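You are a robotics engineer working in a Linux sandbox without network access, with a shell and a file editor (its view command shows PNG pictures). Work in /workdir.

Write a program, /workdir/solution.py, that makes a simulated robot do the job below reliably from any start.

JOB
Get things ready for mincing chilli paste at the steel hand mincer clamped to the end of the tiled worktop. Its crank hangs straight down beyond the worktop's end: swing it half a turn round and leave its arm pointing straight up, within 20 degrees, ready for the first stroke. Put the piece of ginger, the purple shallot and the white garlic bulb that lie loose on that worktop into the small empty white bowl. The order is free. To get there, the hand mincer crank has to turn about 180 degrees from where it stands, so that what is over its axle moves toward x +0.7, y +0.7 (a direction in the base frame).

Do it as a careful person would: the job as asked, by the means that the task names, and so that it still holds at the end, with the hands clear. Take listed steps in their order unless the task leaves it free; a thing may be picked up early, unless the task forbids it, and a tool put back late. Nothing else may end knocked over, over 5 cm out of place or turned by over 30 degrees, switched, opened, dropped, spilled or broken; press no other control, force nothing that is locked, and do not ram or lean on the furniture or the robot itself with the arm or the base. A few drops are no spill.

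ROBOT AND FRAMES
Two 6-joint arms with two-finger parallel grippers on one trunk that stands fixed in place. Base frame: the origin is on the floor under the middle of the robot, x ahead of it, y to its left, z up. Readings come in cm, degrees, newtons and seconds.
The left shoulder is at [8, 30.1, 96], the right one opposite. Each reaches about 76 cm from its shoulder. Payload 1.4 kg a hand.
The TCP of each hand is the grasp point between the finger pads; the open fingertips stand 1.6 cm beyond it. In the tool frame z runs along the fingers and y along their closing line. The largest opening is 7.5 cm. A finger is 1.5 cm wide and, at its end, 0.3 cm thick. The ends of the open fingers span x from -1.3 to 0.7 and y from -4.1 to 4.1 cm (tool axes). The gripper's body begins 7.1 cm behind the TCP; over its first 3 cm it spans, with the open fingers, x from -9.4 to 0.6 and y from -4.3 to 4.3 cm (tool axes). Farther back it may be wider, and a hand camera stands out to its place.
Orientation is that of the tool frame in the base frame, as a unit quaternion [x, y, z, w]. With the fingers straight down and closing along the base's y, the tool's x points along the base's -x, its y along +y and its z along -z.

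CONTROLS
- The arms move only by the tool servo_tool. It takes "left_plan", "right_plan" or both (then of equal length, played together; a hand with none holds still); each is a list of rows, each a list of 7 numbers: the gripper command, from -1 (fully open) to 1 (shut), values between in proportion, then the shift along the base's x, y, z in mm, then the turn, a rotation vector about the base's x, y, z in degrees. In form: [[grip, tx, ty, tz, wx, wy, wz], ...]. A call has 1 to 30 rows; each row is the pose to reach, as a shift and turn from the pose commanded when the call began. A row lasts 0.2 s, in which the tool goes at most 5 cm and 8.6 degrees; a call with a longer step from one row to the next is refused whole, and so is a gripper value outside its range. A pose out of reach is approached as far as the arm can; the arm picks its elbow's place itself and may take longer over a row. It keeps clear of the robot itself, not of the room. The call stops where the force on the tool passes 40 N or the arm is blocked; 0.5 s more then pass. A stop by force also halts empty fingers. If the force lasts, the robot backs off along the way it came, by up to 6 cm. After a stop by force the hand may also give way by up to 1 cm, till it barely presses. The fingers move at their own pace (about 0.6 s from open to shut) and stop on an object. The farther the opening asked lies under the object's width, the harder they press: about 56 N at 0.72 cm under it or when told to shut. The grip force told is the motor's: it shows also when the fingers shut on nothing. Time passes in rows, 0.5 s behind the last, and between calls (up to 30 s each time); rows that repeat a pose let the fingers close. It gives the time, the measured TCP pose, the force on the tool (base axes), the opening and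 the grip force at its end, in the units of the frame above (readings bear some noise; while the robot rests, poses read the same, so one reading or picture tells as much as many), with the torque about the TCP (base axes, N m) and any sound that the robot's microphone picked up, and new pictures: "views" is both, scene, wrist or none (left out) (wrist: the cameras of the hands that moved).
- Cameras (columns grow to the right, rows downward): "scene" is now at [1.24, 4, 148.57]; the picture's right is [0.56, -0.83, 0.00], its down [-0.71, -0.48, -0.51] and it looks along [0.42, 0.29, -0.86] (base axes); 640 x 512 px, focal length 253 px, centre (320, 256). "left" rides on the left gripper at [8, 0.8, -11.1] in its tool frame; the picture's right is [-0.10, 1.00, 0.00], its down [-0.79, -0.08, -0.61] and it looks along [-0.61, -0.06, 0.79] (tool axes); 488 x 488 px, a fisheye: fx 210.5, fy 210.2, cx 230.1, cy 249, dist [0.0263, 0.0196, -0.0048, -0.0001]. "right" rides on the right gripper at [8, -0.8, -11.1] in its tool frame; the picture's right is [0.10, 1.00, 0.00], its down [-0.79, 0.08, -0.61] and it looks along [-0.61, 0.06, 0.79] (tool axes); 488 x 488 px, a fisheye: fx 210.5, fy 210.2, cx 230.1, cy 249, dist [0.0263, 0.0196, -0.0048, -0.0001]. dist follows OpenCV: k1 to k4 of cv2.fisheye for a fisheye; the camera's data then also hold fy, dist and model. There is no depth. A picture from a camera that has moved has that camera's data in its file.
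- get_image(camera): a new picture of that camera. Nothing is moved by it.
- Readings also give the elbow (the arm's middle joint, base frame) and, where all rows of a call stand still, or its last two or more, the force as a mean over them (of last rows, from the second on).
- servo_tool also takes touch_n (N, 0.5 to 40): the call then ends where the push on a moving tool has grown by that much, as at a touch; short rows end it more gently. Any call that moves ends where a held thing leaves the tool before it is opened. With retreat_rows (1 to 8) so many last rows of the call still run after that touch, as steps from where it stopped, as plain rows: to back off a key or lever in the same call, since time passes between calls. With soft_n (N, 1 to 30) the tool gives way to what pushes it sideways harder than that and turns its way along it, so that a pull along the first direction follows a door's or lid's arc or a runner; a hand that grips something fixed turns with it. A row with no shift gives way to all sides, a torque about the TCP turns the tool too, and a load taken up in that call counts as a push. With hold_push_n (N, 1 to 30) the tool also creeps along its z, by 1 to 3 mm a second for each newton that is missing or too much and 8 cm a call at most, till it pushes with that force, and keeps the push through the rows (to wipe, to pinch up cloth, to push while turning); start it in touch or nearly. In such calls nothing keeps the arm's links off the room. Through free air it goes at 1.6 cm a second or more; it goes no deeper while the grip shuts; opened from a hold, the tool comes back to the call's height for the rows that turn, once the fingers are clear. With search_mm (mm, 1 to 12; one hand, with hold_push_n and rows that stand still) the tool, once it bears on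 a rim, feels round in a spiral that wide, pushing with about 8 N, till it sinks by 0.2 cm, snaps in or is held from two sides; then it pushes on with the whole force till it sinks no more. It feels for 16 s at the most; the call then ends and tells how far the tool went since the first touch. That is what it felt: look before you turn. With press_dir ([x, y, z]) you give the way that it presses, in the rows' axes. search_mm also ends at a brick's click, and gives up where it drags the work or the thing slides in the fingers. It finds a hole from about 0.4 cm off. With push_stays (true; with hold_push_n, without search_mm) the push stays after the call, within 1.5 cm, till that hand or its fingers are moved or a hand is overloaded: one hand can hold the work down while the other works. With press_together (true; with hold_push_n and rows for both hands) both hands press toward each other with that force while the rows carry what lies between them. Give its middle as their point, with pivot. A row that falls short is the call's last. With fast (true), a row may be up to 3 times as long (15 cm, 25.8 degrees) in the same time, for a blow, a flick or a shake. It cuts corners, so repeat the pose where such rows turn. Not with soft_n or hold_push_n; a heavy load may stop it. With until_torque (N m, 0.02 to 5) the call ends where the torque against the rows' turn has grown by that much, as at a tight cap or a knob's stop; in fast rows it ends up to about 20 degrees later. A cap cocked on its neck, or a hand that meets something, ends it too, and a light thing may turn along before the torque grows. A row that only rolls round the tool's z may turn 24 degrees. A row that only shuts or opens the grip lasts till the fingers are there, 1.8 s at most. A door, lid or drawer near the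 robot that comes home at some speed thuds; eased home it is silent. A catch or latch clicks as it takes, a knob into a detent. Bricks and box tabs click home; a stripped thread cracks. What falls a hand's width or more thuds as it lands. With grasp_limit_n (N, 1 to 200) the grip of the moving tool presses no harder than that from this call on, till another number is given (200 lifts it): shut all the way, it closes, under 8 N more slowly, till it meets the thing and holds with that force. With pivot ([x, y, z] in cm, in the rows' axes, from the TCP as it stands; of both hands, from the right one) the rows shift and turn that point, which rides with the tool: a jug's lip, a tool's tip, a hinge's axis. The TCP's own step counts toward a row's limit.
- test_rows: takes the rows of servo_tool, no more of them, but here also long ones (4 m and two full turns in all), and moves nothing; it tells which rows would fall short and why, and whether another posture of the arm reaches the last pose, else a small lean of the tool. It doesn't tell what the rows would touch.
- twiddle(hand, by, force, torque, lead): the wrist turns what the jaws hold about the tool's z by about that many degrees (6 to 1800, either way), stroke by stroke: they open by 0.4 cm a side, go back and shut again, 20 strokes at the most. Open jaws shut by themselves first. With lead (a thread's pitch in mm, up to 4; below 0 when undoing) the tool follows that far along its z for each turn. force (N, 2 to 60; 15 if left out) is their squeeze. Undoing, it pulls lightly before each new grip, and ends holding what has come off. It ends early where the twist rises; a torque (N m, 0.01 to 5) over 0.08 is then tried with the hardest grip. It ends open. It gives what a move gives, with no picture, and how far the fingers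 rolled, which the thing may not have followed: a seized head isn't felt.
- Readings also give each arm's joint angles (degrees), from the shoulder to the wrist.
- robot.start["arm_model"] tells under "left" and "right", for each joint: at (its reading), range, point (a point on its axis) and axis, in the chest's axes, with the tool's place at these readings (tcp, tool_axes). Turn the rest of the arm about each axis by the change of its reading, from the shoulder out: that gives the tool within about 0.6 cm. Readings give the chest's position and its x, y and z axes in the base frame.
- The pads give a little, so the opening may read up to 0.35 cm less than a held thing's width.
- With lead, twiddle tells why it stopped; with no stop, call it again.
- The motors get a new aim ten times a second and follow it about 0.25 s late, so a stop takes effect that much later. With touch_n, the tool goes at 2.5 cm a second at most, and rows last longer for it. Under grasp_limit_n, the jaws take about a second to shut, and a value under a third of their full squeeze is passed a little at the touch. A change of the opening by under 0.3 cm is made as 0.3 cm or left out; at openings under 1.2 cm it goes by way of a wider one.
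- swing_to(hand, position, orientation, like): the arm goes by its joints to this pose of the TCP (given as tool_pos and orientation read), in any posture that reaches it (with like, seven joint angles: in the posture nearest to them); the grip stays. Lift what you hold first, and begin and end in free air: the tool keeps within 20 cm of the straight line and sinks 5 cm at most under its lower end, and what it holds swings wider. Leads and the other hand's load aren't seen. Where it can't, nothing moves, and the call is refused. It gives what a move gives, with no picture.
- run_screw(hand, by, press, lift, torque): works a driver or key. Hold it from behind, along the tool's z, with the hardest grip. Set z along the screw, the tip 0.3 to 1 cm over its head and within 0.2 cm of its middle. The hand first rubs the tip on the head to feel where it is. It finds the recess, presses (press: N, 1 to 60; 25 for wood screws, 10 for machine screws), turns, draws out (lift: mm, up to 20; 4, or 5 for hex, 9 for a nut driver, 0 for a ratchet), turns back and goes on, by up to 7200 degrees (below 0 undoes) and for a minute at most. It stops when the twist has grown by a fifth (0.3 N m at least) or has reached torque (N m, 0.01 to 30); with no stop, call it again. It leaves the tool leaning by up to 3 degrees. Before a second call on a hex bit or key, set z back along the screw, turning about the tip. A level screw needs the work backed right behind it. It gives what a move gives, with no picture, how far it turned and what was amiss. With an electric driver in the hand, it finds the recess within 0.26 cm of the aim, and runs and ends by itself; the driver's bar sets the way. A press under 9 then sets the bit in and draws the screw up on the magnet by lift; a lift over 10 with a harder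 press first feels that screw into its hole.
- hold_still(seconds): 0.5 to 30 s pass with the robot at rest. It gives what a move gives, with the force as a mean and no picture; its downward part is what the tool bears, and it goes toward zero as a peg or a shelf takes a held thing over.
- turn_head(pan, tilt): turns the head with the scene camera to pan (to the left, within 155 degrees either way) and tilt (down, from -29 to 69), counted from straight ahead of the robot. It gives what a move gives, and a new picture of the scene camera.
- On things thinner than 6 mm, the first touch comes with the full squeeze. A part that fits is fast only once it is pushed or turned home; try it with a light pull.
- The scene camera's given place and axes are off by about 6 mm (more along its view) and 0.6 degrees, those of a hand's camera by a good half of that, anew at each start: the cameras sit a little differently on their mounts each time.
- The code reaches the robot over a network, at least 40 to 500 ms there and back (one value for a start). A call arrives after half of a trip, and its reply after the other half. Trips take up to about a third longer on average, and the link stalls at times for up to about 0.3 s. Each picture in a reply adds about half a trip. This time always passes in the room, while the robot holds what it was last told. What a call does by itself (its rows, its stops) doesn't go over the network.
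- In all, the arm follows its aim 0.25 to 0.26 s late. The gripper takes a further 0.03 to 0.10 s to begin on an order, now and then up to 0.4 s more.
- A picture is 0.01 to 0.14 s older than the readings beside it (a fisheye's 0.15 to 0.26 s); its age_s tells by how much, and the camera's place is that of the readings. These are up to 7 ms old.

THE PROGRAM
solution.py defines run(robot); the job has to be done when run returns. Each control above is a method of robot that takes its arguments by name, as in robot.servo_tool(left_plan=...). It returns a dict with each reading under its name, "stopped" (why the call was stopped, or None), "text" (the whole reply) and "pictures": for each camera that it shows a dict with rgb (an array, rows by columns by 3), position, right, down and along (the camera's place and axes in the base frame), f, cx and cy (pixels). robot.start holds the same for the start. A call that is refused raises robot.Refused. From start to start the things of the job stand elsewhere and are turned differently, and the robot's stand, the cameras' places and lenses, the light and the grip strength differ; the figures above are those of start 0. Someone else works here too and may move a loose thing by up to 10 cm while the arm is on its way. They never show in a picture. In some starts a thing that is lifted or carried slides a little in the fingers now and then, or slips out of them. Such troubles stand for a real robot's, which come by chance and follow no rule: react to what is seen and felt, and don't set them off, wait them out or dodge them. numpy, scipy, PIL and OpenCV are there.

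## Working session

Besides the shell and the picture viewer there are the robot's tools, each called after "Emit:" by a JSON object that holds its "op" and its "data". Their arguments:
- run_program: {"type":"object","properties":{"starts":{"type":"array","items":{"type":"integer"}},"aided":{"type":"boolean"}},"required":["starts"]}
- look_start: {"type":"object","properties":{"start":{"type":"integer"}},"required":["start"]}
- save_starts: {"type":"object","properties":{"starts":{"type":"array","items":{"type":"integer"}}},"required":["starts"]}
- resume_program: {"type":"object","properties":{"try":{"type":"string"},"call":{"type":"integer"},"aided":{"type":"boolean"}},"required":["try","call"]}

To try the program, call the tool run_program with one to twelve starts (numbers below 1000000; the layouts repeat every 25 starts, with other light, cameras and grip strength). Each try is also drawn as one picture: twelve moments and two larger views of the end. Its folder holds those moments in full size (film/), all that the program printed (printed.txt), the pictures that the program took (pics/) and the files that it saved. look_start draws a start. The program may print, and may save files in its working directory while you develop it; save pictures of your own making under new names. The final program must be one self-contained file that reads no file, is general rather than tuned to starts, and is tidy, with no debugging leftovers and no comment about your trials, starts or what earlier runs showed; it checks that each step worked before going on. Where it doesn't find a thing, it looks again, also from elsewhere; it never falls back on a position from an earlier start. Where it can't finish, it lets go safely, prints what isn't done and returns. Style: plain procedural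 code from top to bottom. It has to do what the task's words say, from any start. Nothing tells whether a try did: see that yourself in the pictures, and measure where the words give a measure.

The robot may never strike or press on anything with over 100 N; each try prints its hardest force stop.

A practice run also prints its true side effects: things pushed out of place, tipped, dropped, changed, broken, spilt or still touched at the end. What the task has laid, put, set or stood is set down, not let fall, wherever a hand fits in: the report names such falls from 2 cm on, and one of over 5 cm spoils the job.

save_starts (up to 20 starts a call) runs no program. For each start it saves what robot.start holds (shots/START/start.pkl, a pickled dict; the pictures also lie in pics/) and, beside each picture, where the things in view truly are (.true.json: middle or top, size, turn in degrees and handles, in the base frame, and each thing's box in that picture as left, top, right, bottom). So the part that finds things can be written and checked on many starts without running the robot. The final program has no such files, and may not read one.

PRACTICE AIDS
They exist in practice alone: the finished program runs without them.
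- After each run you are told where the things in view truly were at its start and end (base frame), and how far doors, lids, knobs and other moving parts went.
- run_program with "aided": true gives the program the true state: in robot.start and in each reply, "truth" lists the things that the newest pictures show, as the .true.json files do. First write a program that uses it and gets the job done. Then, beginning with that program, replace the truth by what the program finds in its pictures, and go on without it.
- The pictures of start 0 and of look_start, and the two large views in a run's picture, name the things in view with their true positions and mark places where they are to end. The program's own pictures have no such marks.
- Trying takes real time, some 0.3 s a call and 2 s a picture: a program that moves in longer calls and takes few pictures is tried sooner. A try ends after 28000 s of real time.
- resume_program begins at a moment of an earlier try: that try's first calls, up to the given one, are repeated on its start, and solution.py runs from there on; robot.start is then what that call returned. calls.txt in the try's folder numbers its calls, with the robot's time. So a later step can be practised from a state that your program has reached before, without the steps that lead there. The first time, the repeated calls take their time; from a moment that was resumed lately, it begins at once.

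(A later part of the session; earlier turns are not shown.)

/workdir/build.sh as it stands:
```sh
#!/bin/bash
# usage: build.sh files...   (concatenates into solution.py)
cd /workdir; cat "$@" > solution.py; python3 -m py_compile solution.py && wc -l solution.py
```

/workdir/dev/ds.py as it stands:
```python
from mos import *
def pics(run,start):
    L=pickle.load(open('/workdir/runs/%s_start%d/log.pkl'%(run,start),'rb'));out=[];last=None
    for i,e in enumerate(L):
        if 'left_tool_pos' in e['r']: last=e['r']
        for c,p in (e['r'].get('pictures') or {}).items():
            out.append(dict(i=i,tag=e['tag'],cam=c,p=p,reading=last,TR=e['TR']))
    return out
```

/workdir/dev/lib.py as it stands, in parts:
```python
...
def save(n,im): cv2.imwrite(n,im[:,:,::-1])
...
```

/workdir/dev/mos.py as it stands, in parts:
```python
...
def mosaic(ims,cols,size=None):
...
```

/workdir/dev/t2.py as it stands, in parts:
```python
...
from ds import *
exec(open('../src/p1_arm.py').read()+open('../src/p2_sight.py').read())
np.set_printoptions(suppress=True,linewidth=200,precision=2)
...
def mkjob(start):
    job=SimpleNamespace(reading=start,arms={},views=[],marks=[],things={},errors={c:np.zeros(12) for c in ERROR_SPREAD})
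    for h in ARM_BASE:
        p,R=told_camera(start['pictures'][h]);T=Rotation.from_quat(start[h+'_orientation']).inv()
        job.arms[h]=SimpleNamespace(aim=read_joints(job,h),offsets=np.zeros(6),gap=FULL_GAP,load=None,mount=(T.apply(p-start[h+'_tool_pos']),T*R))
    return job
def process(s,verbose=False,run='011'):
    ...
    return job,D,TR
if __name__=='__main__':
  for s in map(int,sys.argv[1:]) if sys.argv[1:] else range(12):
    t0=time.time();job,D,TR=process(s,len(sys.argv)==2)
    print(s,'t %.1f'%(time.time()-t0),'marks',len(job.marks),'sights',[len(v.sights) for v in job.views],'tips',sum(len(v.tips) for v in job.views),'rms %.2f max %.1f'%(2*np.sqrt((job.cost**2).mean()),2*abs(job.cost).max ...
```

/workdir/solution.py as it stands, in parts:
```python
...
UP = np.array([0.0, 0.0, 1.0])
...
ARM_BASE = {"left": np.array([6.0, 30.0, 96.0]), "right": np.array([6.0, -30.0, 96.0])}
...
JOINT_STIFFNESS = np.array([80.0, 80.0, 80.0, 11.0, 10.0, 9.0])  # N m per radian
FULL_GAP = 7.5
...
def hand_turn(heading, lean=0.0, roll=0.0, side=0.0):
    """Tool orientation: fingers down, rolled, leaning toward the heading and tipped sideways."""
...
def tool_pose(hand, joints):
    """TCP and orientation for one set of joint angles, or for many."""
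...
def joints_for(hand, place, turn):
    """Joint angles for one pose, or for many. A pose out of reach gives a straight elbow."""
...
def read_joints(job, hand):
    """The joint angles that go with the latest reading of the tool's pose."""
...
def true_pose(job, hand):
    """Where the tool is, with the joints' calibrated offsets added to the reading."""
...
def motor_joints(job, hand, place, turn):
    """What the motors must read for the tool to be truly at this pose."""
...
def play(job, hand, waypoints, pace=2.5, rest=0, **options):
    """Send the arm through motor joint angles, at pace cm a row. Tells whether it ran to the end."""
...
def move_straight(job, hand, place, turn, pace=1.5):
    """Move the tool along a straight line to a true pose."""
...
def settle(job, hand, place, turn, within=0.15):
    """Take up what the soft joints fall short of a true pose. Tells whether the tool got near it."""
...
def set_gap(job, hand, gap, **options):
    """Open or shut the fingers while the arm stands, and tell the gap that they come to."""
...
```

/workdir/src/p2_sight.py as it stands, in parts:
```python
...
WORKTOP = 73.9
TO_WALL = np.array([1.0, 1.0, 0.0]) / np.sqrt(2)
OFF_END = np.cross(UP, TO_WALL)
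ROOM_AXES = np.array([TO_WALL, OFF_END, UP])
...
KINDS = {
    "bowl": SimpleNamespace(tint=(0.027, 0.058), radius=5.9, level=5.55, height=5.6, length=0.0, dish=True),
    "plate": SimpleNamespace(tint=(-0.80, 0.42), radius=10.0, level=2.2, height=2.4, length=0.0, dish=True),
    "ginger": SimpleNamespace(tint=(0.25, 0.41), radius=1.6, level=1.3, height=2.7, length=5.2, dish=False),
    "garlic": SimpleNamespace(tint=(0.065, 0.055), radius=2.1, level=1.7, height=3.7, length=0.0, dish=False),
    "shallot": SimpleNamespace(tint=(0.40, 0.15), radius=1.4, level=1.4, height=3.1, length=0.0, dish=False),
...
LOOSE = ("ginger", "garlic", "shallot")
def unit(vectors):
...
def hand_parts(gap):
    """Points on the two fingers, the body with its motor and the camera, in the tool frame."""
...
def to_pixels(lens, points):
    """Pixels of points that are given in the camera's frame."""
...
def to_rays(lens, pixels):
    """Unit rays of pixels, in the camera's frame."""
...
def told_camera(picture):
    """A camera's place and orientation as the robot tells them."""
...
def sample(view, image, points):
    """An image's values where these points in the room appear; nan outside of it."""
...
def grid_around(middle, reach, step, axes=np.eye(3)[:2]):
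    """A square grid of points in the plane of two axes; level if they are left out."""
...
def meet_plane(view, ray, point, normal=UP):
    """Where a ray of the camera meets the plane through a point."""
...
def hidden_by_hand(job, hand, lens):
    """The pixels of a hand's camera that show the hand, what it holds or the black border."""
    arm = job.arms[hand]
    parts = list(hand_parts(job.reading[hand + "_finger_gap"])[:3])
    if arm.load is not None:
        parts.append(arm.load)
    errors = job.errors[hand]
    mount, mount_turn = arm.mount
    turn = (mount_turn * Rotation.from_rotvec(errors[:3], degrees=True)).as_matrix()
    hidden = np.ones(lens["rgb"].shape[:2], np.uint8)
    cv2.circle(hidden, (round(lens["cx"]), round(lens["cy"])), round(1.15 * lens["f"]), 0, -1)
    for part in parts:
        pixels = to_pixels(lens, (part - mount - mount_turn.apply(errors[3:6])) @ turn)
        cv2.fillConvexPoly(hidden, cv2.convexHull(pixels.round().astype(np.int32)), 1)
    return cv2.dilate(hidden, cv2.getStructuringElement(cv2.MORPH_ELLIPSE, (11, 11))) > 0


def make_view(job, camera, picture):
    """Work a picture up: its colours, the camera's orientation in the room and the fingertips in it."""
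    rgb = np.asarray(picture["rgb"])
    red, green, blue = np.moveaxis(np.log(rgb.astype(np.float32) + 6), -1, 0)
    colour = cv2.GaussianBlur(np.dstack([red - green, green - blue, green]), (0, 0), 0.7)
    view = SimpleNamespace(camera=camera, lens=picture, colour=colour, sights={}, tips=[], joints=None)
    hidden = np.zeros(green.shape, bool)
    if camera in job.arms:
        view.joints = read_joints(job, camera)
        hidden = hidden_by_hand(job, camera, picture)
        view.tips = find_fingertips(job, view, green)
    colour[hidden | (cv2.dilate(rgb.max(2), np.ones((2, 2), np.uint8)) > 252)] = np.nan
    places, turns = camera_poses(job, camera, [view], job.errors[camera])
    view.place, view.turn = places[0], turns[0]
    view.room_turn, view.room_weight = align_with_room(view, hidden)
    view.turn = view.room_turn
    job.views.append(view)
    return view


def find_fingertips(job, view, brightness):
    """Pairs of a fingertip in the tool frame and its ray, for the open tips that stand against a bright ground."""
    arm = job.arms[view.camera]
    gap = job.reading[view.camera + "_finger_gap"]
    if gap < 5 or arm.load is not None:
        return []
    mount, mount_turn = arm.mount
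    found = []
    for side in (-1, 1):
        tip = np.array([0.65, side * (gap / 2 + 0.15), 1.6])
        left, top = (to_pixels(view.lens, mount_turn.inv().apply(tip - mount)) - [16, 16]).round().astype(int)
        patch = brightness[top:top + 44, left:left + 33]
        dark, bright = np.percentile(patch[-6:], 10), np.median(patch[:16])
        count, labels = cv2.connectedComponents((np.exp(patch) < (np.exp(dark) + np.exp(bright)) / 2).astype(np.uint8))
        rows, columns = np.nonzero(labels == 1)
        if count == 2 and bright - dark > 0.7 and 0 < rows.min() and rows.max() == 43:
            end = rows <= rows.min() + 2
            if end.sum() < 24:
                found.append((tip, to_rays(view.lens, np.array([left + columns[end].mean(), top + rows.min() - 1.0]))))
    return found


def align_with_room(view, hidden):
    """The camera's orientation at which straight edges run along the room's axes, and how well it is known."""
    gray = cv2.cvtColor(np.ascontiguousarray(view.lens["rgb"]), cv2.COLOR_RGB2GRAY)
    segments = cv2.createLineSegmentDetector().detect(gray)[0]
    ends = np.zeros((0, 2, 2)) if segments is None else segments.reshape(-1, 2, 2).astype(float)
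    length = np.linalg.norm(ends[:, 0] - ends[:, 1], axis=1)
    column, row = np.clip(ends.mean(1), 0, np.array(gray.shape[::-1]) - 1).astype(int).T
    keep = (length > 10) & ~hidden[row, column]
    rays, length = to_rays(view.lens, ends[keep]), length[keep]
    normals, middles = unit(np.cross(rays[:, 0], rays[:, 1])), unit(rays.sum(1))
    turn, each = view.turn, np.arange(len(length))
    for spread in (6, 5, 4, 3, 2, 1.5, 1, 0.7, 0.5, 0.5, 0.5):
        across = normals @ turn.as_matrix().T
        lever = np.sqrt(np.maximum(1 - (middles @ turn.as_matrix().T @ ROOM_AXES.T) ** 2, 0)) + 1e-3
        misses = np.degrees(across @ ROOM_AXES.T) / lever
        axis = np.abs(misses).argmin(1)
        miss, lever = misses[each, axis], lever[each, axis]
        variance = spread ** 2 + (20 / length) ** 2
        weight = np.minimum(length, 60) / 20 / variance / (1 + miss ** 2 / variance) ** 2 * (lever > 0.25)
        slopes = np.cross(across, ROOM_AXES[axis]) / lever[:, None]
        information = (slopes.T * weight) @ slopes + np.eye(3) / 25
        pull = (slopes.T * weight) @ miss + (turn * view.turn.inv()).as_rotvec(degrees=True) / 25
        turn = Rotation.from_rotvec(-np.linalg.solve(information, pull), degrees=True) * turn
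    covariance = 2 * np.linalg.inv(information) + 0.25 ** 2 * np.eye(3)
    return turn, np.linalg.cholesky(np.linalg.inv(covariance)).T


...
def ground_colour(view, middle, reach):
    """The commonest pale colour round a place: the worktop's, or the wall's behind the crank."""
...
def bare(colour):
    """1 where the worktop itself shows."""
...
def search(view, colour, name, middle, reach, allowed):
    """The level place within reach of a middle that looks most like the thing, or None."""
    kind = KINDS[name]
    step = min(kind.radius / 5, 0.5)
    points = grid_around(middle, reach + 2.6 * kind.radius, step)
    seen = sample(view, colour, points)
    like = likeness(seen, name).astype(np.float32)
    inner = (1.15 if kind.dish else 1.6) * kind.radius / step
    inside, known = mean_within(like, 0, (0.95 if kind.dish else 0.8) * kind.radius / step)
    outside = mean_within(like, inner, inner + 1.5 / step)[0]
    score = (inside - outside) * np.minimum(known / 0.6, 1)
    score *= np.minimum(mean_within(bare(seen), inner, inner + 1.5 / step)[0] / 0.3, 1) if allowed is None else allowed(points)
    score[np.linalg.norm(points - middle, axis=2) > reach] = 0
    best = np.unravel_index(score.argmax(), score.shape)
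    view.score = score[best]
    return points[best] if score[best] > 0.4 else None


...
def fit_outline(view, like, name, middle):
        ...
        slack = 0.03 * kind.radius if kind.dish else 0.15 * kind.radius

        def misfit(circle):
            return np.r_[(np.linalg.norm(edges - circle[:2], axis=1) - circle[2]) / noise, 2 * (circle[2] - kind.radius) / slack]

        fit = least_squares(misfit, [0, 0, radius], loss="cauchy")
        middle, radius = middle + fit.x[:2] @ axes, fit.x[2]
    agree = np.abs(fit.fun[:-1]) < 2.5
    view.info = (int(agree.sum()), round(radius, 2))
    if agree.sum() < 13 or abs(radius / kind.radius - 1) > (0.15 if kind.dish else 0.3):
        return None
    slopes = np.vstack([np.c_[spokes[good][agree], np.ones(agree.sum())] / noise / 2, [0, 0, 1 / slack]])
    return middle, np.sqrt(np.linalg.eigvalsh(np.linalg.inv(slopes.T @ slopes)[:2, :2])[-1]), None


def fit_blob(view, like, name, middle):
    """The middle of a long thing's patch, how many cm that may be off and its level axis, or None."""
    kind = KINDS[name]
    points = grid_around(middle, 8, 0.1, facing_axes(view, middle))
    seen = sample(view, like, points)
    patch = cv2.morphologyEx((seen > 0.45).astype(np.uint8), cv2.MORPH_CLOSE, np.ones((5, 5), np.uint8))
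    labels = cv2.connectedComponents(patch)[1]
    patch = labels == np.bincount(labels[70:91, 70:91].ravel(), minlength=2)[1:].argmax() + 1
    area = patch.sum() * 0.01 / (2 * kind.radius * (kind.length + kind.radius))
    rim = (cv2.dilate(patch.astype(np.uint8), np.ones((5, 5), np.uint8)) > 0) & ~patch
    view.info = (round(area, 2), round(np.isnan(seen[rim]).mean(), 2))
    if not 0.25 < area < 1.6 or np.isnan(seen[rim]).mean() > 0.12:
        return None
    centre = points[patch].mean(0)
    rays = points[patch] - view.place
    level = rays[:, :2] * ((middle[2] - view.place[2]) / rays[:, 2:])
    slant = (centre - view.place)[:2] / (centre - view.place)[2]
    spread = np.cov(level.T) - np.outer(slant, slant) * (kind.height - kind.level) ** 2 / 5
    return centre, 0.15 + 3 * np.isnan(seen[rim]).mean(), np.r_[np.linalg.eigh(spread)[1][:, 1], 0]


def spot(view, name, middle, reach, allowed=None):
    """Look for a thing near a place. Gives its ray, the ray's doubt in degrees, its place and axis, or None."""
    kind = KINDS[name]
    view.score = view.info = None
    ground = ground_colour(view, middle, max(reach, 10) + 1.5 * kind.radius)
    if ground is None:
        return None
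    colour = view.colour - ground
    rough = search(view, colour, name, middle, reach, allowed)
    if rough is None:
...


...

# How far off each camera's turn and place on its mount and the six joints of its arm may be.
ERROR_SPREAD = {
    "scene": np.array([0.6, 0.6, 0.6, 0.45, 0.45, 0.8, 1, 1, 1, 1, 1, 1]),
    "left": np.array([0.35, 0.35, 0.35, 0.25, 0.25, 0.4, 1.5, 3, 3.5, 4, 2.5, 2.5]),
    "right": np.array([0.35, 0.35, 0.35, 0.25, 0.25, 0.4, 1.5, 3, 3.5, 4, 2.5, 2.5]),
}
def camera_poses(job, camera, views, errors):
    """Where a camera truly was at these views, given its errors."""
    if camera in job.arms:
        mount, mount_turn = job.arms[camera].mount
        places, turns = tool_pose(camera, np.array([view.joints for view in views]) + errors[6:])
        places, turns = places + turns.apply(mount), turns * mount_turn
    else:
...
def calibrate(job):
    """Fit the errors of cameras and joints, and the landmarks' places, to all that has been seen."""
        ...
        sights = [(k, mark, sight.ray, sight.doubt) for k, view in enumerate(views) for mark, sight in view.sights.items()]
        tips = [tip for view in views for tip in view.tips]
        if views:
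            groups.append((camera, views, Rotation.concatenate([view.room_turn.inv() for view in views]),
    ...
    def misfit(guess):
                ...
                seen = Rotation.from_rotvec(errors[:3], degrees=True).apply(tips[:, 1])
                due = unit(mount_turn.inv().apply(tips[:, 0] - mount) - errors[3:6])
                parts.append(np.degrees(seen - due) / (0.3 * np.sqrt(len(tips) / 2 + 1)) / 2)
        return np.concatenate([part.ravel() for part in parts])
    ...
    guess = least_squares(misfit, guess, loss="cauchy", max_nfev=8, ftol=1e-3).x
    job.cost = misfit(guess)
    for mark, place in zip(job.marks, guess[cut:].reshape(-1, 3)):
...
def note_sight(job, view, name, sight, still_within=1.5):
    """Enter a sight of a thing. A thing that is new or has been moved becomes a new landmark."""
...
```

```bash
cd /workdir/dev; cat > t3.py <<'E'
from t2 import *
def report(job,s,thr=2.5):
    names={t.mark:n for n,t in job.things.items()}
    for i,v in enumerate(job.views):
        e=(v.turn*v.room_turn.inv()).as_rotvec(degrees=True);w=v.room_weight@e
        if abs(w).max()>thr: print(s,i,v.camera,'ori',e,'sd',np.sqrt(np.diag(np.linalg.inv(v.room_weight.T@v.room_weight))))
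        for m,sg in v.sights.items():
            a=np.degrees(np.linalg.norm(v.turn.apply(sg.ray)-unit(job.marks[m].place-v.place)))
            if a/sg.doubt>thr: print(s,i,v.camera,names.get(m,m),'miss %.2f deg doubt %.2f'%(a,sg.doubt))
    for h in job.arms:
        T=[t for v in job.views if v.camera==h for t in v.tips];mount,mt=job.arms[h].mount;er=job.errors[h]
        print(s,h,er,[ (to_pixels(job.views[-1].lens,r)-to_pixels(job.views[-1].lens,Rotation.from_rotvec(er[:3],degrees=True).inv().apply(mt.inv().apply(t-mount)-er[3:6]))).round(1).tolist() for t,r in T])
if __name__=='__main__':
  ims=[]
  for s in [2,3,10,11]:
    job,D,TR=process(s);report(job,s)
    for v in job.views[1:]:
        im=v.lens['rgb'].copy();im[np.isnan(v.colour[...,0])]//=np.array([1,2,2],np.uint8)
        for m,sg in v.sights.items(): cv2.circle(im,tuple(to_pixels(v.lens,sg.ray).round().astype(int)),2,(0,0,255),-1)
        for t,r in v.tips: cv2.circle(im,tuple(to_pixels(v.lens,r).round().astype(int)),1,(0,255,0),-1)
        if s in(10,11): ims.append(im[:400])
  save('m.png',mosaic(ims,4,(400,328)))
E
python3 t3.py
```

```text
2 4 right ginger miss 1.86 deg doubt 0.38
2 left [ 0.33  0.17  0.01  0.22  0.07  0.06  0.6   1.33 -0.84  2.61 -0.1  -0.74] [[0.8, -0.3], [-3.6, -11.6], [0.7, -0.3]]
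2 right [-0.46  0.02 -0.14  0.41  0.46  1.07 -0.82  0.86 -0.41  1.26 -1.54 -3.13] [[-0.6, 0.2], [0.1, 0.2]]
3 left [ 0.04  0.23  0.26 -0.12  0.43 -0.2  -0.48 -0.53  1.32 -2.69 -0.57  0.27] []
3 right [-0.12  0.19 -0.04  0.19  0.13 -0.81 -0.64  1.78 -2.06  2.    0.7  -1.02] [[12.3, -2.5], [-0.8, 0.5]]
10 left [-0.2  -0.05  0.04  0.01  0.    0.3   0.02 -0.6   0.88  0.85  0.28 -0.28] [[-1.1, 0.7], [1.0, 1.0], [-14.8, -11.0]]
10 right [-0.06  0.03  0.05  0.19  0.03 -1.42 -0.82  2.26 -1.99  3.67 -0.07 -2.27] [[-0.3, 0.4], [-0.3, 0.4], [-6.1, -13.0]]
11 left [-0.01  0.04 -0.11  0.01  0.02 -0.   -0.4   0.37 -0.32  0.5  -3.24 -0.78] [[0.9, 0.3], [0.4, 0.3]]
11 right [-0.15 -0.01  0.2  -0.06 -0.09  0.02  0.27  0.58 -0.56 -0.23 -0.06  1.96] [[14.9, -9.7], [-0.4, 1.7]]
```

View /workdir/dev/m.png

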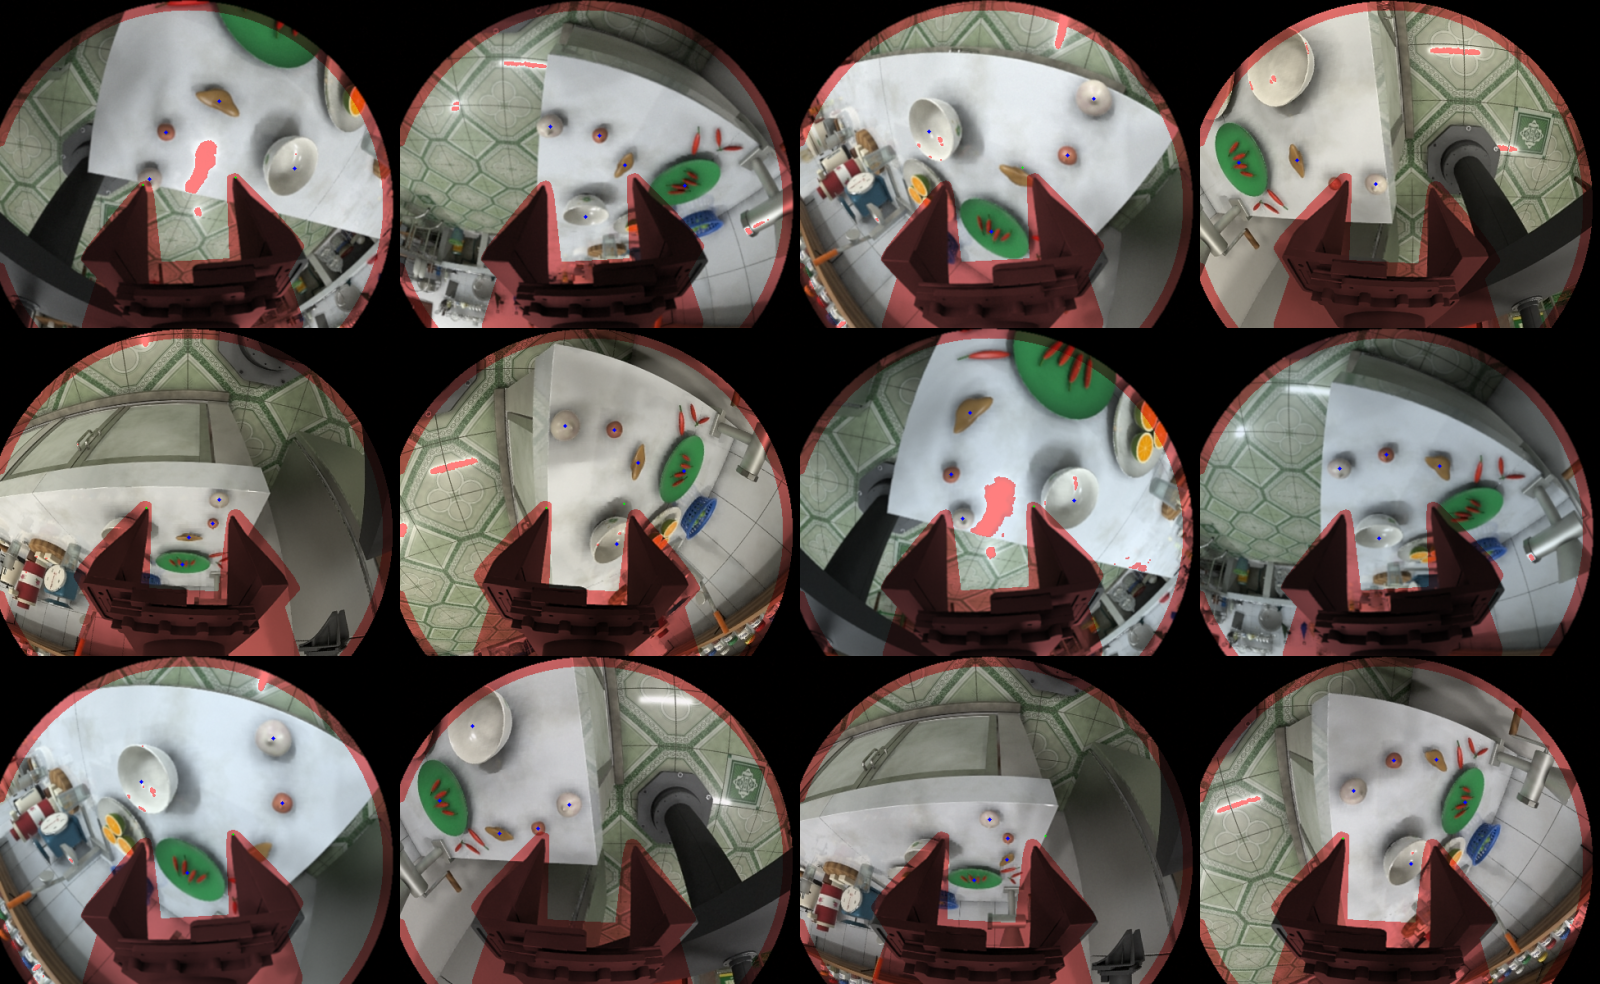

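```bash
cd /workdir/src; python3 - <<'E'
s=open('p2_sight.py').read()
a=s.index('def make_view');b=s.index('def align_with_room')
s=s[:a]+'''def make_view(job, camera, picture):
    """Work a picture up: its colours and the camera's orientation in the room."""
    rgb = np.asarray(picture["rgb"])
    red, green, blue = np.moveaxis(np.log(rgb.astype(np.float32) + 6), -1, 0)
    colour = cv2.GaussianBlur(np.dstack([red - green, green - blue, green]), (0, 0), 0.7)
    view = SimpleNamespace(camera=camera, lens=picture, colour=colour, sights={}, joints=None)
    hidden = np.zeros(green.shape, bool)
    if camera in job.arms:
        arm = job.arms[camera]
        place, turn = told_camera(picture)
        turn = turn * arm.mount_turn.inv()
        view.joints = joints_for(camera, place - turn.apply(arm.mount), turn)
        hidden = hidden_by_hand(job, camera, picture)
        if job.reading[camera + "_finger_gap"] > FULL_GAP - 0.05:
            arm.brightest = np.maximum(arm.brightest, rgb[..., 1].astype(np.float32))
            arm.tips = find_fingertips(arm, picture)
    colour[hidden | (cv2.dilate(rgb.max(2), np.ones((2, 2), np.uint8)) > 252)] = np.nan
    places, turns = camera_poses(job, camera, [view], job.errors[camera])
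    view.place, view.turn = places[0], turns[0]
    view.room_turn, view.room_weight = align_with_room(view, hidden)
    view.turn = view.room_turn
    job.views.append(view)
    return view


def find_fingertips(arm, lens):
    """Pairs of an open fingertip in the tool frame and its ray, from what has stayed dark in all pictures."""
    found = []
    for side in (-1, 1):
        tip = np.array([0.65, side * (FULL_GAP / 2 + 0.15), 1.6])
        corner = (to_pixels(lens, arm.mount_turn.inv().apply(tip - arm.mount)) - 18).round().astype(int)
        patch = arm.brightest[corner[1]:corner[1] + 48, corner[0]:corner[0] + 37]
        patch = cv2.resize(patch, None, fx=4, fy=4, interpolation=cv2.INTER_LINEAR)
        dark, bright = np.percentile(patch[-24:], 10), np.percentile(patch[:64], 40)
        labels = cv2.connectedComponents((patch < (dark + bright) / 2).astype(np.uint8))[1]
        rows, columns = np.nonzero(labels == labels[-1, patch[-1].argmin()])
        end = rows < rows.min() + 12
        around = patch[max(rows.min() - 24, 0):max(rows.min() - 8, 1), max(columns[end].min() - 12, 0):columns[end].max() + 12]
        if bright > 1.6 * dark and rows.min() > 12 and np.ptp(columns[end]) < 32 and around.min() > 0.2 * dark + 0.8 * bright:
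            found.append((tip, to_rays(lens, corner + np.array([columns[end].mean(), rows.min()]) / 4 - [0.4, 1.0])))
    return found


'''+s[b:]
s=s.replace('''    mount, mount_turn = arm.mount
    turn = (mount_turn * Rotation.from_rotvec(errors[:3], degrees=True)).as_matrix()''','''    turn = (arm.mount_turn * Rotation.from_rotvec(errors[:3], degrees=True)).as_matrix()''')
s=s.replace("(part - mount - mount_turn.apply(errors[3:6]))","(part - arm.mount - arm.mount_turn.apply(errors[3:6]))")
s=s.replace('''        mount, mount_turn = job.arms[camera].mount
        places, turns = tool_pose''','''        arm = job.arms[camera]
        places, turns = tool_pose''')
s=s.replace("places + turns.apply(mount), turns * mount_turn","places + turns.apply(arm.mount), turns * arm.mount_turn")
s=s.replace("        tips = [tip for view in views for tip in view.tips]\n","        tips = job.arms[camera].tips if camera in job.arms else []\n")
s=s.replace('''                mount, mount_turn = job.arms[camera].mount
                seen''','''                arm = job.arms[camera]
                seen''')
s=s.replace("unit(mount_turn.inv().apply(tips[:, 0] - mount) - errors[3:6])","unit(arm.mount_turn.inv().apply(tips[:, 0] - arm.mount) - errors[3:6])")
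s=s.replace("/ (0.3 * np.sqrt(len(tips) / 2 + 1)) / 2)","/ TIP_DOUBT / 2)")
s=s.replace("# How far off each camera","TIP_DOUBT = 0.25\n# How far off each camera")
s=s.replace("0.25, 0.25, 0.4, 1.5","0.3, 0.3, 0.7, 1.5")
for l in ["    view.score = score[best]","    view.info = (int(agree.sum()), round(radius, 2))","    view.info = (round(area, 2), round(np.isnan(seen[rim]).mean(), 2))","    view.score = view.info = None","    job.cost = misfit(guess)"]:
    s=s.replace(l+"\n",l+"  #DBG\n")
open('p2_sight.py','w').write(s)
t=open('../dev/t2.py').read()
t=t.replace("mount=(T.apply(p-start[h+'_tool_pos']),T*R))","mount=T.apply(p-start[h+'_tool_pos']),mount_turn=T*R,brightest=0,tips=[])").replace("sum(len(v.tips) for v in job.views)","[len(a.tips) for a in job.arms.values()]")
open('../dev/t2.py','w').write(t)
E
cd ../dev; cat > t3.py <<'E'
import t2
from t2 import *
t2.TIP_DOUBT=1e3
ims=[];E=[]
for s in range(12):
    job,D,TR=process(s)
    for h,a in job.arms.items():
        er=job.errors[h];lens=[v for v in job.views if v.camera==h][0].lens
        d=[(to_pixels(lens,r)-to_pixels(lens,Rotation.from_rotvec(er[:3],degrees=True).inv().apply(a.mount_turn.inv().apply(t-a.mount)-er[3:6]))) for t,r in a.tips]
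        print(s,h[0],er[:6],np.ravel(d).round(1))
        if len(d)==2:E.append(np.ravel(d))
        im=cv2.resize(np.dstack([a.brightest[195:255,150:310].astype(np.uint8)]*3),None,fx=2.5,fy=2.5)
        for t,r in a.tips: cv2.circle(im,tuple(((to_pixels(lens,r)-[150,195]+.5)*2.5).astype(int)),2,(255,0,0),-1)
        ims.append(im)
print(np.mean(E,0),np.std(E,0))
save('m.png',mosaic(ims,4))
print(D[0]['p']['right'],D[0]['p']['position'])
E
python3 t3.py
```

```text
0 l [-0.36  0.17  0.18 -0.17  0.24 -0.16] [-4.5  5.4  0.5  4.6]
0 r [ 0.23  0.17 -0.    0.41 -0.03  0.4 ] [-3.9 -3.9]
1 l [-0.34  0.26  0.32 -0.34  0.72  0.07] [-4.   3.5  1.6  3.5]
1 r [ 0.18  0.31  0.19  0.18  0.06 -0.37] [ 0.1 -0.6]
2 l [ 0.24  0.22  0.08  0.19  0.04 -0.23] [ 0.2  0.3  1.5 -0.8]
2 r [-0.42  0.05 -0.11  0.29  0.57  0.66] [-3.3  0.7  0.3  0.9]
3 l [ 0.01  0.3   0.33 -0.18  0.49 -0.42] [-2.9  3.1  0.6  4.2]
3 r [-0.14  0.1   0.01  0.11  0.08 -0.88] [-2.2 -0.8 -0.3 -1.3]
4 l [ 0.07  0.03  0.02 -0.05 -0.01 -0.4 ] [1.  1.6]
4 r [-0.2   0.11  0.09  0.07  0.45 -0.38] [0.5 2.7]
5 l [ 0.04  0.02  0.06 -0.18 -0.01 -0.17] [-2.9  1.5  2.   1.1]
5 r [-0.17  0.05 -0.01  0.49  0.22 -0.65] [-0.2  1.8]
6 l [ 0.06 -0.01  0.07 -0.21  0.11 -0.39] [-1.7  1.2  1.1  0.8]
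6 r [-0.22 -0.06 -0.03  0.    0.1   0.38] [-0.2  3.4  7.8  3.8]
7 l [-0.09 -0.06 -0.01 -0.22  0.24 -0.07] [0.8 3.7]
7 r [-0.03 -0.12 -0.18  0.08  0.25 -0.2 ] [-0.7 -1.5  4.1 -0.9]
8 l [ 0.17  0.21  0.12  0.31 -0.16 -0.48] [-4.3  4.9 -0.3  4.1]
8 r [-0.28  0.02 -0.02 -0.05  0.25 -0.57] [-1.  8.]
9 l [ 0.03  0.19 -0.03  0.42  0.17 -0.71] [ 0.6 -2.   1.2 -1.9]
9 r [-0.54  0.07 -0.08  0.62  0.2  -0.14] [0.1 4.7 2.8 5.7]
10 l [-0.23 -0.01  0.01 -0.08  0.23  0.13] [-2.7  3.7  0.4  3.5]
10 r [-0.08  0.04 -0.01 -0.01 -0.04 -0.96] [-1.6  0.4 -0.   0.7]
11 l [-0.07 -0.02 -0.05  0.05  0.17 -0.29] [-3.2  2.3  2.   2. ]
11 r [-0.19  0.1   0.08  0.12  0.   -0.36] [0.6 2.5]
[-2.09  1.93  1.58  1.88] [1.6  2.25 1.98 2.29]
[ 0.34 -0.94  0.  ] [  1.74   2.26 148.24]
```

View /workdir/dev/m.png

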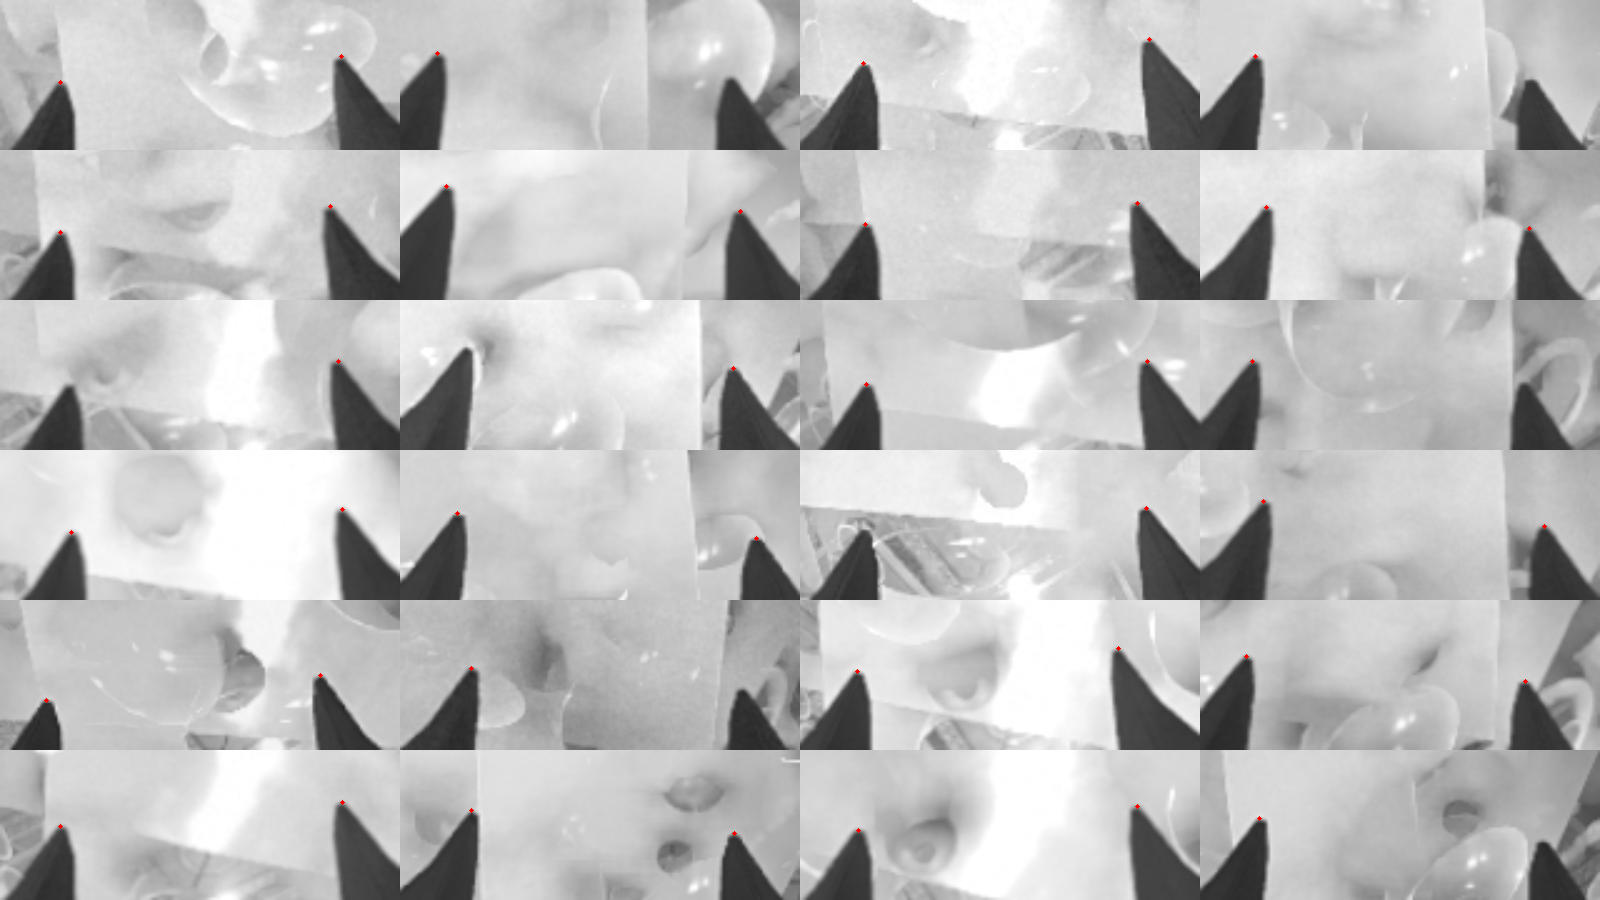

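```bash
cd /workdir/src; sed -i 's/around.min() > 0.2 \* dark + 0.8 \* bright/around.min() > 0.4 * dark + 0.6 * bright/' p2_sight.py; cd ../dev; cat > t4.py <<'E'
from t2 import *
E=[]
for s in range(12):
    D=pics('011',s);job=mkjob(D[0]['reading'])
    for h,a in job.arms.items():
        for d in D:
            if d['cam']==h and d['tag']: a.brightest=np.maximum(a.brightest,d['p']['rgb'][...,1].astype(np.float32));lens=d['p']
        T=find_fingertips(a,lens)
        if len(T)==2: E.append(np.ravel([to_pixels(lens,r)-to_pixels(lens,a.mount_turn.inv().apply(t-a.mount)) for t,r in T]))
        if s<3: print(h,a.mount,a.mount_turn.as_euler('xyz',degrees=True),lens['f'],lens['cx'],lens['cy'],lens['dist'],D[0]['reading'][h+'_finger_gap'])
E=np.array(E);print(len(E),E.mean(0),E.std(0),'sep',(E[:,2]-E[:,0]).mean(),(E[:,2]-E[:,0]).std())
print(list(lens['right']),list(lens['position']))
print(sorted(set(d['reading']['left_finger_gap'] for d in D)))
E
python3 t4.py
```

```text
left [  8.04   0.78 -11.16] [-37.81  -0.02  95.62] 210.5 230.1 249.0 [ 0.03  0.02 -0.   -0.  ] 7.5
right [  8.14  -0.81 -11.06] [-37.71  -0.08  84.4 ] 210.5 230.1 249.0 [ 0.03  0.02 -0.   -0.  ] 7.5
left [  8.11   0.81 -11.13] [-37.76  -0.01  95.65] 210.5 230.1 249.0 [ 0.03  0.02 -0.   -0.  ] 7.51
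right [  7.93  -0.69 -11.  ] [-37.82   0.04  84.42] 210.5 230.1 249.0 [ 0.03  0.02 -0.   -0.  ] 7.51
left [  8.07   0.76 -11.18] [-37.8    0.03  95.53] 210.5 230.1 249.0 [ 0.03  0.02 -0.   -0.  ] 7.51
right [  8.12  -0.98 -10.99] [-37.76   0.09  84.41] 210.5 230.1 249.0 [ 0.03  0.02 -0.   -0.  ] 7.51
20 [-2.12 -0.65 -0.46 -1.01] [3.14 3.89 4.14 3.77] sep 1.6593479429250593 4.0611922440938
[np.float64(0.4791), np.float64(0.6666), np.float64(0.5711)] [np.float64(32.73), np.float64(3.93), np.float64(97.42)]
[7.5]
```

```bash
cd /workdir/src; sed -i 's/side \* (FULL_GAP \/ 2 + 0.15), 1.6/side * (FULL_GAP \/ 2 + 0.2), 1.6/' p2_sight.py; cat > p3_look.py <<'E'


# ---------------------------------------------------------------- looking round

SAFE_LEVEL = WORKTOP + 7.6
PARKED = {"left": ([28.0, 37.0, 99.0], 15), "right": ([26.0, -35.0, 99.0], 0)}
WITHIN_REACH = np.array([50.0, 5.0, WORKTOP]), 36
HEAD_AIMS = [(10, 54), (-5, 58), (22, 50)]
# Reach, height over the worktop, lean and roll of the hand for the views that calibrate an arm.
SURVEY_POSES = [(48, 16, 12, 85), (40, 18, 25, 0), (50, 15, 35, -85)]


def tool_points(arm, gap=None):
    """Points on a hand and on what it holds, in the tool frame."""
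    parts = hand_parts(arm.gap if gap is None else gap)
    return np.vstack(parts if arm.load is None else [*parts, arm.load])


def carried(points, places, turns):
    """Points of the tool frame in the room, for each of many poses."""
    return places[:, None] + points @ turns.as_matrix().transpose(0, 2, 1)


def travel(job, hand, place, turn):
    """Go to a true pose by the joints, rising where the hand would dip toward what stands on the worktop."""
    arm = job.arms[hand]
    path = np.linspace(arm.aim + arm.offsets, joints_for(hand, np.array(place), turn), 17)
    places, turns = tool_pose(hand, path)
    rise = np.maximum(SAFE_LEVEL - carried(tool_points(arm), places, turns)[..., 2].min(1), 0)
    return play(job, hand, motor_joints(job, hand, places + rise[:, None] * UP, turns), pace=2.8)


def park(job, hand):
    """Take an arm out of the head camera's view and out of the other arm's way."""
    place, heading = PARKED[hand]
    if np.linalg.norm(true_pose(job, hand)[0] - place) > 4:
        travel(job, hand, place, hand_turn(heading))


def take_view(job, camera):
    """A new picture of a camera, worked up."""
    if camera in job.arms:
        play(job, camera, [job.arms[camera].aim])
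    return make_view(job, camera, job.robot.get_image(camera=camera)["pictures"][camera])


def head_view(job, pan, tilt):
    job.reading = job.robot.turn_head(pan=pan, tilt=tilt)
    return make_view(job, "scene", job.reading["pictures"]["scene"])


def through_bowl(job, view, ray):
    """Whether a ray goes into the bowl's opening."""
    bowl = job.things.get("bowl")
    return bowl is not None and np.linalg.norm(meet_plane(view, ray, bowl.place) - bowl.place) < KINDS["bowl"].radius - 0.4


def is_gone(view, name, place):
    """Whether the bare worktop shows where a thing has been."""
    ground = ground_colour(view, place, 14)
    if ground is None:
        return False
    seen = bare(sample(view, view.colour - ground, grid_around(place, 0.6 * KINDS[name].radius, 0.2)))
    return np.nan_to_num(seen).mean() > 0.55


def follow_things(job, view, still_within=1.5):
    """Find again in a view what stands on the worktop, where it was or moved. Gives the names of what was seen."""
    seen = []
    for name, thing in list(job.things.items()):
        if name == "grip":
            continue
        place = np.r_[job.marks[thing.mark].place[:2], WORKTOP + KINDS[name].level]
        sight = spot(view, name, place, 6 if np.isinf(still_within) else 3)
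        if sight is None and np.isfinite(still_within) and is_gone(view, name, place):
            sight = spot(view, name, place, 14)
        if sight is not None and (name not in LOOSE or not through_bowl(job, view, sight.ray)):
            note_sight(job, view, name, sight, still_within)
            seen.append(name)
    return seen


def refit(job, view):
    """Calibrate with a new view, and take the places of the things in it from that view."""
    calibrate(job)
    for name, thing in job.things.items():
        if thing.mark in view.sights and name != "grip":
            thing.place = meet_plane(view, view.sights[thing.mark].ray, np.array([0, 0, WORKTOP + KINDS[name].level]))


def look(job, hand):
    """Look at the worktop with a hand's camera. Gives the view and the names of what was seen."""
    view = take_view(job, hand)
    seen = follow_things(job, view)
    refit(job, view)
    return view, seen


def find_things(job, view, names):
    """Search a view for things anywhere within reach on the worktop. Gives the names of those that aren't seen."""
    middle, reach = WITHIN_REACH
    missing = []
    for name in names:
        sight = spot(view, name, middle + KINDS[name].level * UP, reach)
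        if sight is not None and (name not in LOOSE or not through_bowl(job, view, sight.ray)):
            note_sight(job, view, name, sight)
        else:
            missing.append(name)
    return missing


def map_clutter(job, view):
    """Note how far each place of the worktop is from whatever else lies on it."""
    middle, reach = WITHIN_REACH
    points = grid_around(middle + UP, reach + 12, 0.5)
    colour = sample(view, view.colour - ground_colour(view, middle, reach), points)
    plain = cv2.morphologyEx((bare(colour) == 1).astype(np.uint8), cv2.MORPH_OPEN, np.ones((3, 3), np.uint8))
    top = np.zeros_like(plain)
    outlines = cv2.findContours(plain, cv2.RETR_EXTERNAL, cv2.CHAIN_APPROX_SIMPLE)[0]
    cv2.fillConvexPoly(top, cv2.convexHull(max(outlines, key=cv2.contourArea)), 1)
    clutter = (cv2.erode(top, np.ones((5, 5), np.uint8)) > 0) & (np.linalg.norm(colour[..., :2], axis=2) > 0.08)
    for name, thing in job.things.items():
        if name in LOOSE or name == "bowl":
            kind = KINDS[name]
            shown = meet_plane(view, view.turn.inv().apply(thing.place - view.place), middle + UP)
            for centre in (thing.place, shown):
                clutter &= np.linalg.norm((points - centre)[..., :2], axis=2) > kind.radius + kind.length / 2 + 1.8
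    job.clutter = points[0, 0, :2], 0.5 * cv2.distanceTransform((~clutter).astype(np.uint8), cv2.DIST_L2, 3)


def survey_views(job, hand, middle):
    """Three views of the worktop from well above it, with the hand in quite different postures."""
    base = ARM_BASE[hand]
    toward = unit((middle - base)[:2])
    heading = np.degrees(np.arctan2(toward[1], toward[0]))
    set_gap(job, hand, FULL_GAP)
    views = []
    for reach, height, lean, roll in SURVEY_POSES:
        travel(job, hand, np.r_[base[:2] + reach * toward, WORKTOP + height], hand_turn(heading, lean, roll * np.sign(base[1])))
        views.append(take_view(job, hand))
    return views


def ready_arm(job, hand):
    """Clear the way for an arm, and calibrate it at its first use."""
    park(job, "left" if hand == "right" else "right")
    if job.arms[hand].calibrated:
        return
    places = [thing.place for name, thing in job.things.items() if name not in ("plate", "grip")]
    views = survey_views(job, hand, np.mean(places, 0) if places else WITHIN_REACH[0])
    for still_within in (np.inf, 1.5):
        calibrate(job)
        for view in views:
            view.sights = {}
            follow_things(job, view, still_within)
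    calibrate(job)
    for thing in job.things.values():
        thing.place = job.marks[thing.mark].place
    job.arms[hand].calibrated = True


def survey(job, wanted):
    """Find the bowl and the loose things anew: with the head, then if need be with the hands. Gives those not seen."""
    for hand in job.arms:
        park(job, hand)
    missing = ["bowl", "plate", *LOOSE]
    for pan, tilt in HEAD_AIMS:
        view = head_view(job, pan, tilt)
        calibrate(job)
        missing = find_things(job, view, missing)
        if job.clutter is None and "bowl" not in missing:
            map_clutter(job, view)
        if not set(wanted) & set(missing):
            break
    for name in missing:
        job.things.pop(name, None)
    for hand in job.arms:
        if set(wanted) & set(missing):
            ready_arm(job, hand)
            for view in survey_views(job, hand, job.things["bowl"].place if "bowl" in job.things else WITHIN_REACH[0]):
                follow_things(job, view)
                calibrate(job)
                missing = find_things(job, view, missing)
    return missing
E
cat > p5_crank.py <<'E'


# ---------------------------------------------------------------- the crank

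CRANK_RADIUS = 11.0
CRANK_TURN = hand_turn(45, 70, -90)
GRIP_IN_TOOL = np.array([-0.3, 0.0, -0.7])


def crank_arm(angle):
    """From the axle to the wooden grip. The angle is 0 when it hangs and grows as it swings up on the near side."""
    angle = np.radians(angle)
    return -CRANK_RADIUS * (np.multiply.outer(np.sin(angle), TO_WALL) + np.multiply.outer(np.cos(angle), UP))


def crank_angle(axle, place):
    """The crank's angle when its grip is at this place, from -90 to 270."""
    return (np.degrees(np.arctan2((axle - place) @ TO_WALL, (axle - place) @ UP)) + 90) % 360 - 90


def spot_grip(job, view, place, reach):
    """Look for the crank's wooden grip, which lies level along the axle, beyond all that is on the worktop."""
    edge = max((thing.place @ OFF_END for name, thing in job.things.items() if name != "grip"), default=-np.inf)
    sight = spot(view, "grip", place, reach, lambda points: points @ OFF_END > edge + 4)
    return sight if sight is not None and abs(sight.axis @ OFF_END) > 0.85 else None


def find_crank(job):
    """Find the hanging crank's grip roughly: with the head, else with the left hand."""
    middle = np.array([58.0, 52.0, WORKTOP + KINDS["grip"].level])
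    travel(job, "left", [26, 0, 99], hand_turn(-45))
    sight = spot_grip(job, head_view(job, 35, 50), middle, 20)
    for place in ([42, 38, 96], [50, 34, 97], [40, 44, 98]):
        if sight is None:
            travel(job, "left", place, hand_turn(40, 30))
            sight = spot_grip(job, take_view(job, "left"), middle, 20)
    return None if sight is None else sight.place


def sight_grip(job, place, reach):
    """Look at the hanging grip with the left hand, and give its place from all such views, or None."""
    view = take_view(job, "left")
    follow_things(job, view)
    sight = spot_grip(job, view, place, reach)
    if sight is not None:
        note_sight(job, view, "grip", sight, 3)
    calibrate(job)
    return None if sight is None else job.marks[job.things["grip"].mark].place


def before_grip(place, distance):
    """The TCP's place when the hand is this far short of holding a grip there."""
    return place - CRANK_TURN.apply(GRIP_IN_TOOL + distance * UP)


def yielding(joints, force):
    """By how much the left arm's soft joints give when the tool pushes with this force, and the tool with them."""
    place = tool_pose("left", joints)[0]
    levers = (tool_pose("left", joints + 0.1 * np.eye(6))[0] - place) / np.radians(0.1)
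    give = levers @ force / 100 / JOINT_STIFFNESS
    return np.degrees(give), give @ levers


def swing_crank(job, axle, goal):
    """Swing the held grip round the axle to a goal, pushing along the arc as hard as it takes. Gives the angle reached."""
    arm = job.arms["left"]

    def held_angle():
        place, turn = true_pose(job, "left")
        return crank_angle(axle, place + turn.apply(GRIP_IN_TOOL))

    angle, push = held_angle(), 2.0
    for _ in range(45):
        if angle > goal - 1.5:
            break
        steps = np.minimum(angle + np.array([5, 10]), goal)
        joints = joints_for("left", before_grip(axle + crank_arm(steps), 0), CRANK_TURN)
        along = unit(crank_arm(steps[-1] + 90))
        give, shift = yielding(joints[-1], along)
        ran = play(job, "left", joints + push * give - arm.offsets, pace=1.0)
        angle = held_angle()
        print("  swing %.1f -> %.1f push %.1f give %.2f off %s gap %.2f" % (steps[-1], angle, push, shift @ along, (true_pose(job, "left")[0] - before_grip(axle + crank_arm(angle), 0)) @ ROOM_AXES.T, job.reading["left_finger_gap"]))  #DBG
        if not ran or job.reading["left_finger_gap"] < 1.2:
            break
        short = np.radians(steps[-1] - angle) * CRANK_RADIUS
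        push = np.clip(push + np.clip(0.6 * short / (shift @ along), -2.5, 2), -3, 16)
    play(job, "left", [read_joints(job, "left")], pace=1.0)
    return held_angle()
E
cat > ../dev/x2.py <<'E'

def begin(robot):
    job = SimpleNamespace(robot=robot, reading=robot.start, arms={}, views=[], marks=[], things={}, clutter=None,
                          errors={camera: np.zeros(12) for camera in ERROR_SPREAD})
    for hand in ARM_BASE:
        place, turn = told_camera(robot.start["pictures"][hand])
        to_tool = Rotation.from_quat(robot.start[hand + "_orientation"]).inv()
        job.arms[hand] = SimpleNamespace(
            aim=read_joints(job, hand), offsets=np.zeros(6), gap=FULL_GAP, load=None, calibrated=False,
            mount=to_tool.apply(place - robot.start[hand + "_tool_pos"]), mount_turn=to_tool * turn, brightest=0, tips=[])
    return job
def now(job,tag):
    job.robot.get_image(camera='left');print(tag,'true angle',TR['hand mincer crank']['now'],'t',job.reading['clock'])
def run(robot):
    job=begin(robot)
    park(job,'right');print(survey(job,['bowl',*LOOSE]))
    ready_arm(job,'left');print(job.errors['left'])
    H=find_crank(job);T=np.array(TR['hand mincer crank']['handles'][0]);print('scene',H-T)
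    travel(job,'left',H-22*TO_WALL+18*UP,hand_turn(45,30));H=sight_grip(job,H,6);print('far',H-T)
    travel(job,'left',before_grip(H,11)+8*UP,CRANK_TURN)
    for d in (10,5):
        move_straight(job,'left',before_grip(H,d),CRANK_TURN);H=sight_grip(job,H,3);print(d,H-T,job.errors['left'])
    move_straight(job,'left',before_grip(H,0),CRANK_TURN);print(settle(job,'left',before_grip(H,0),CRANK_TURN),true_pose(job,'left')[0]-before_grip(H,0))
    now(job,'at');print(set_gap(job,'left',0,grasp_limit_n=14));now(job,'gripped')
    axle=H+CRANK_RADIUS*UP
    goal={0:180,1:172,2:188,10:166}.get(STARTNO(robot),180)
    print('reached',swing_crank(job,axle,goal));now(job,'top')
    set_gap(job,'left',FULL_GAP);now(job,'open')
    p,R=true_pose(job,'left');move_straight(job,'left',p-7*R.apply(UP),R);now(job,'back')
    for k in range(2): job.reading=robot.hold_still(seconds=20);now(job,'wait')
def STARTNO(robot):
    g=TR['ginger']['centre'];return {40.6:0,49.4:1,47.0:2,58.2:10}.get(round(g[0],1))
E
cd ..; ./build.sh src/p1_arm.py src/p2_sight.py src/p3_look.py src/p5_crank.py dev/x2.py dev/harness.py
```

```text
881 solution.py
```

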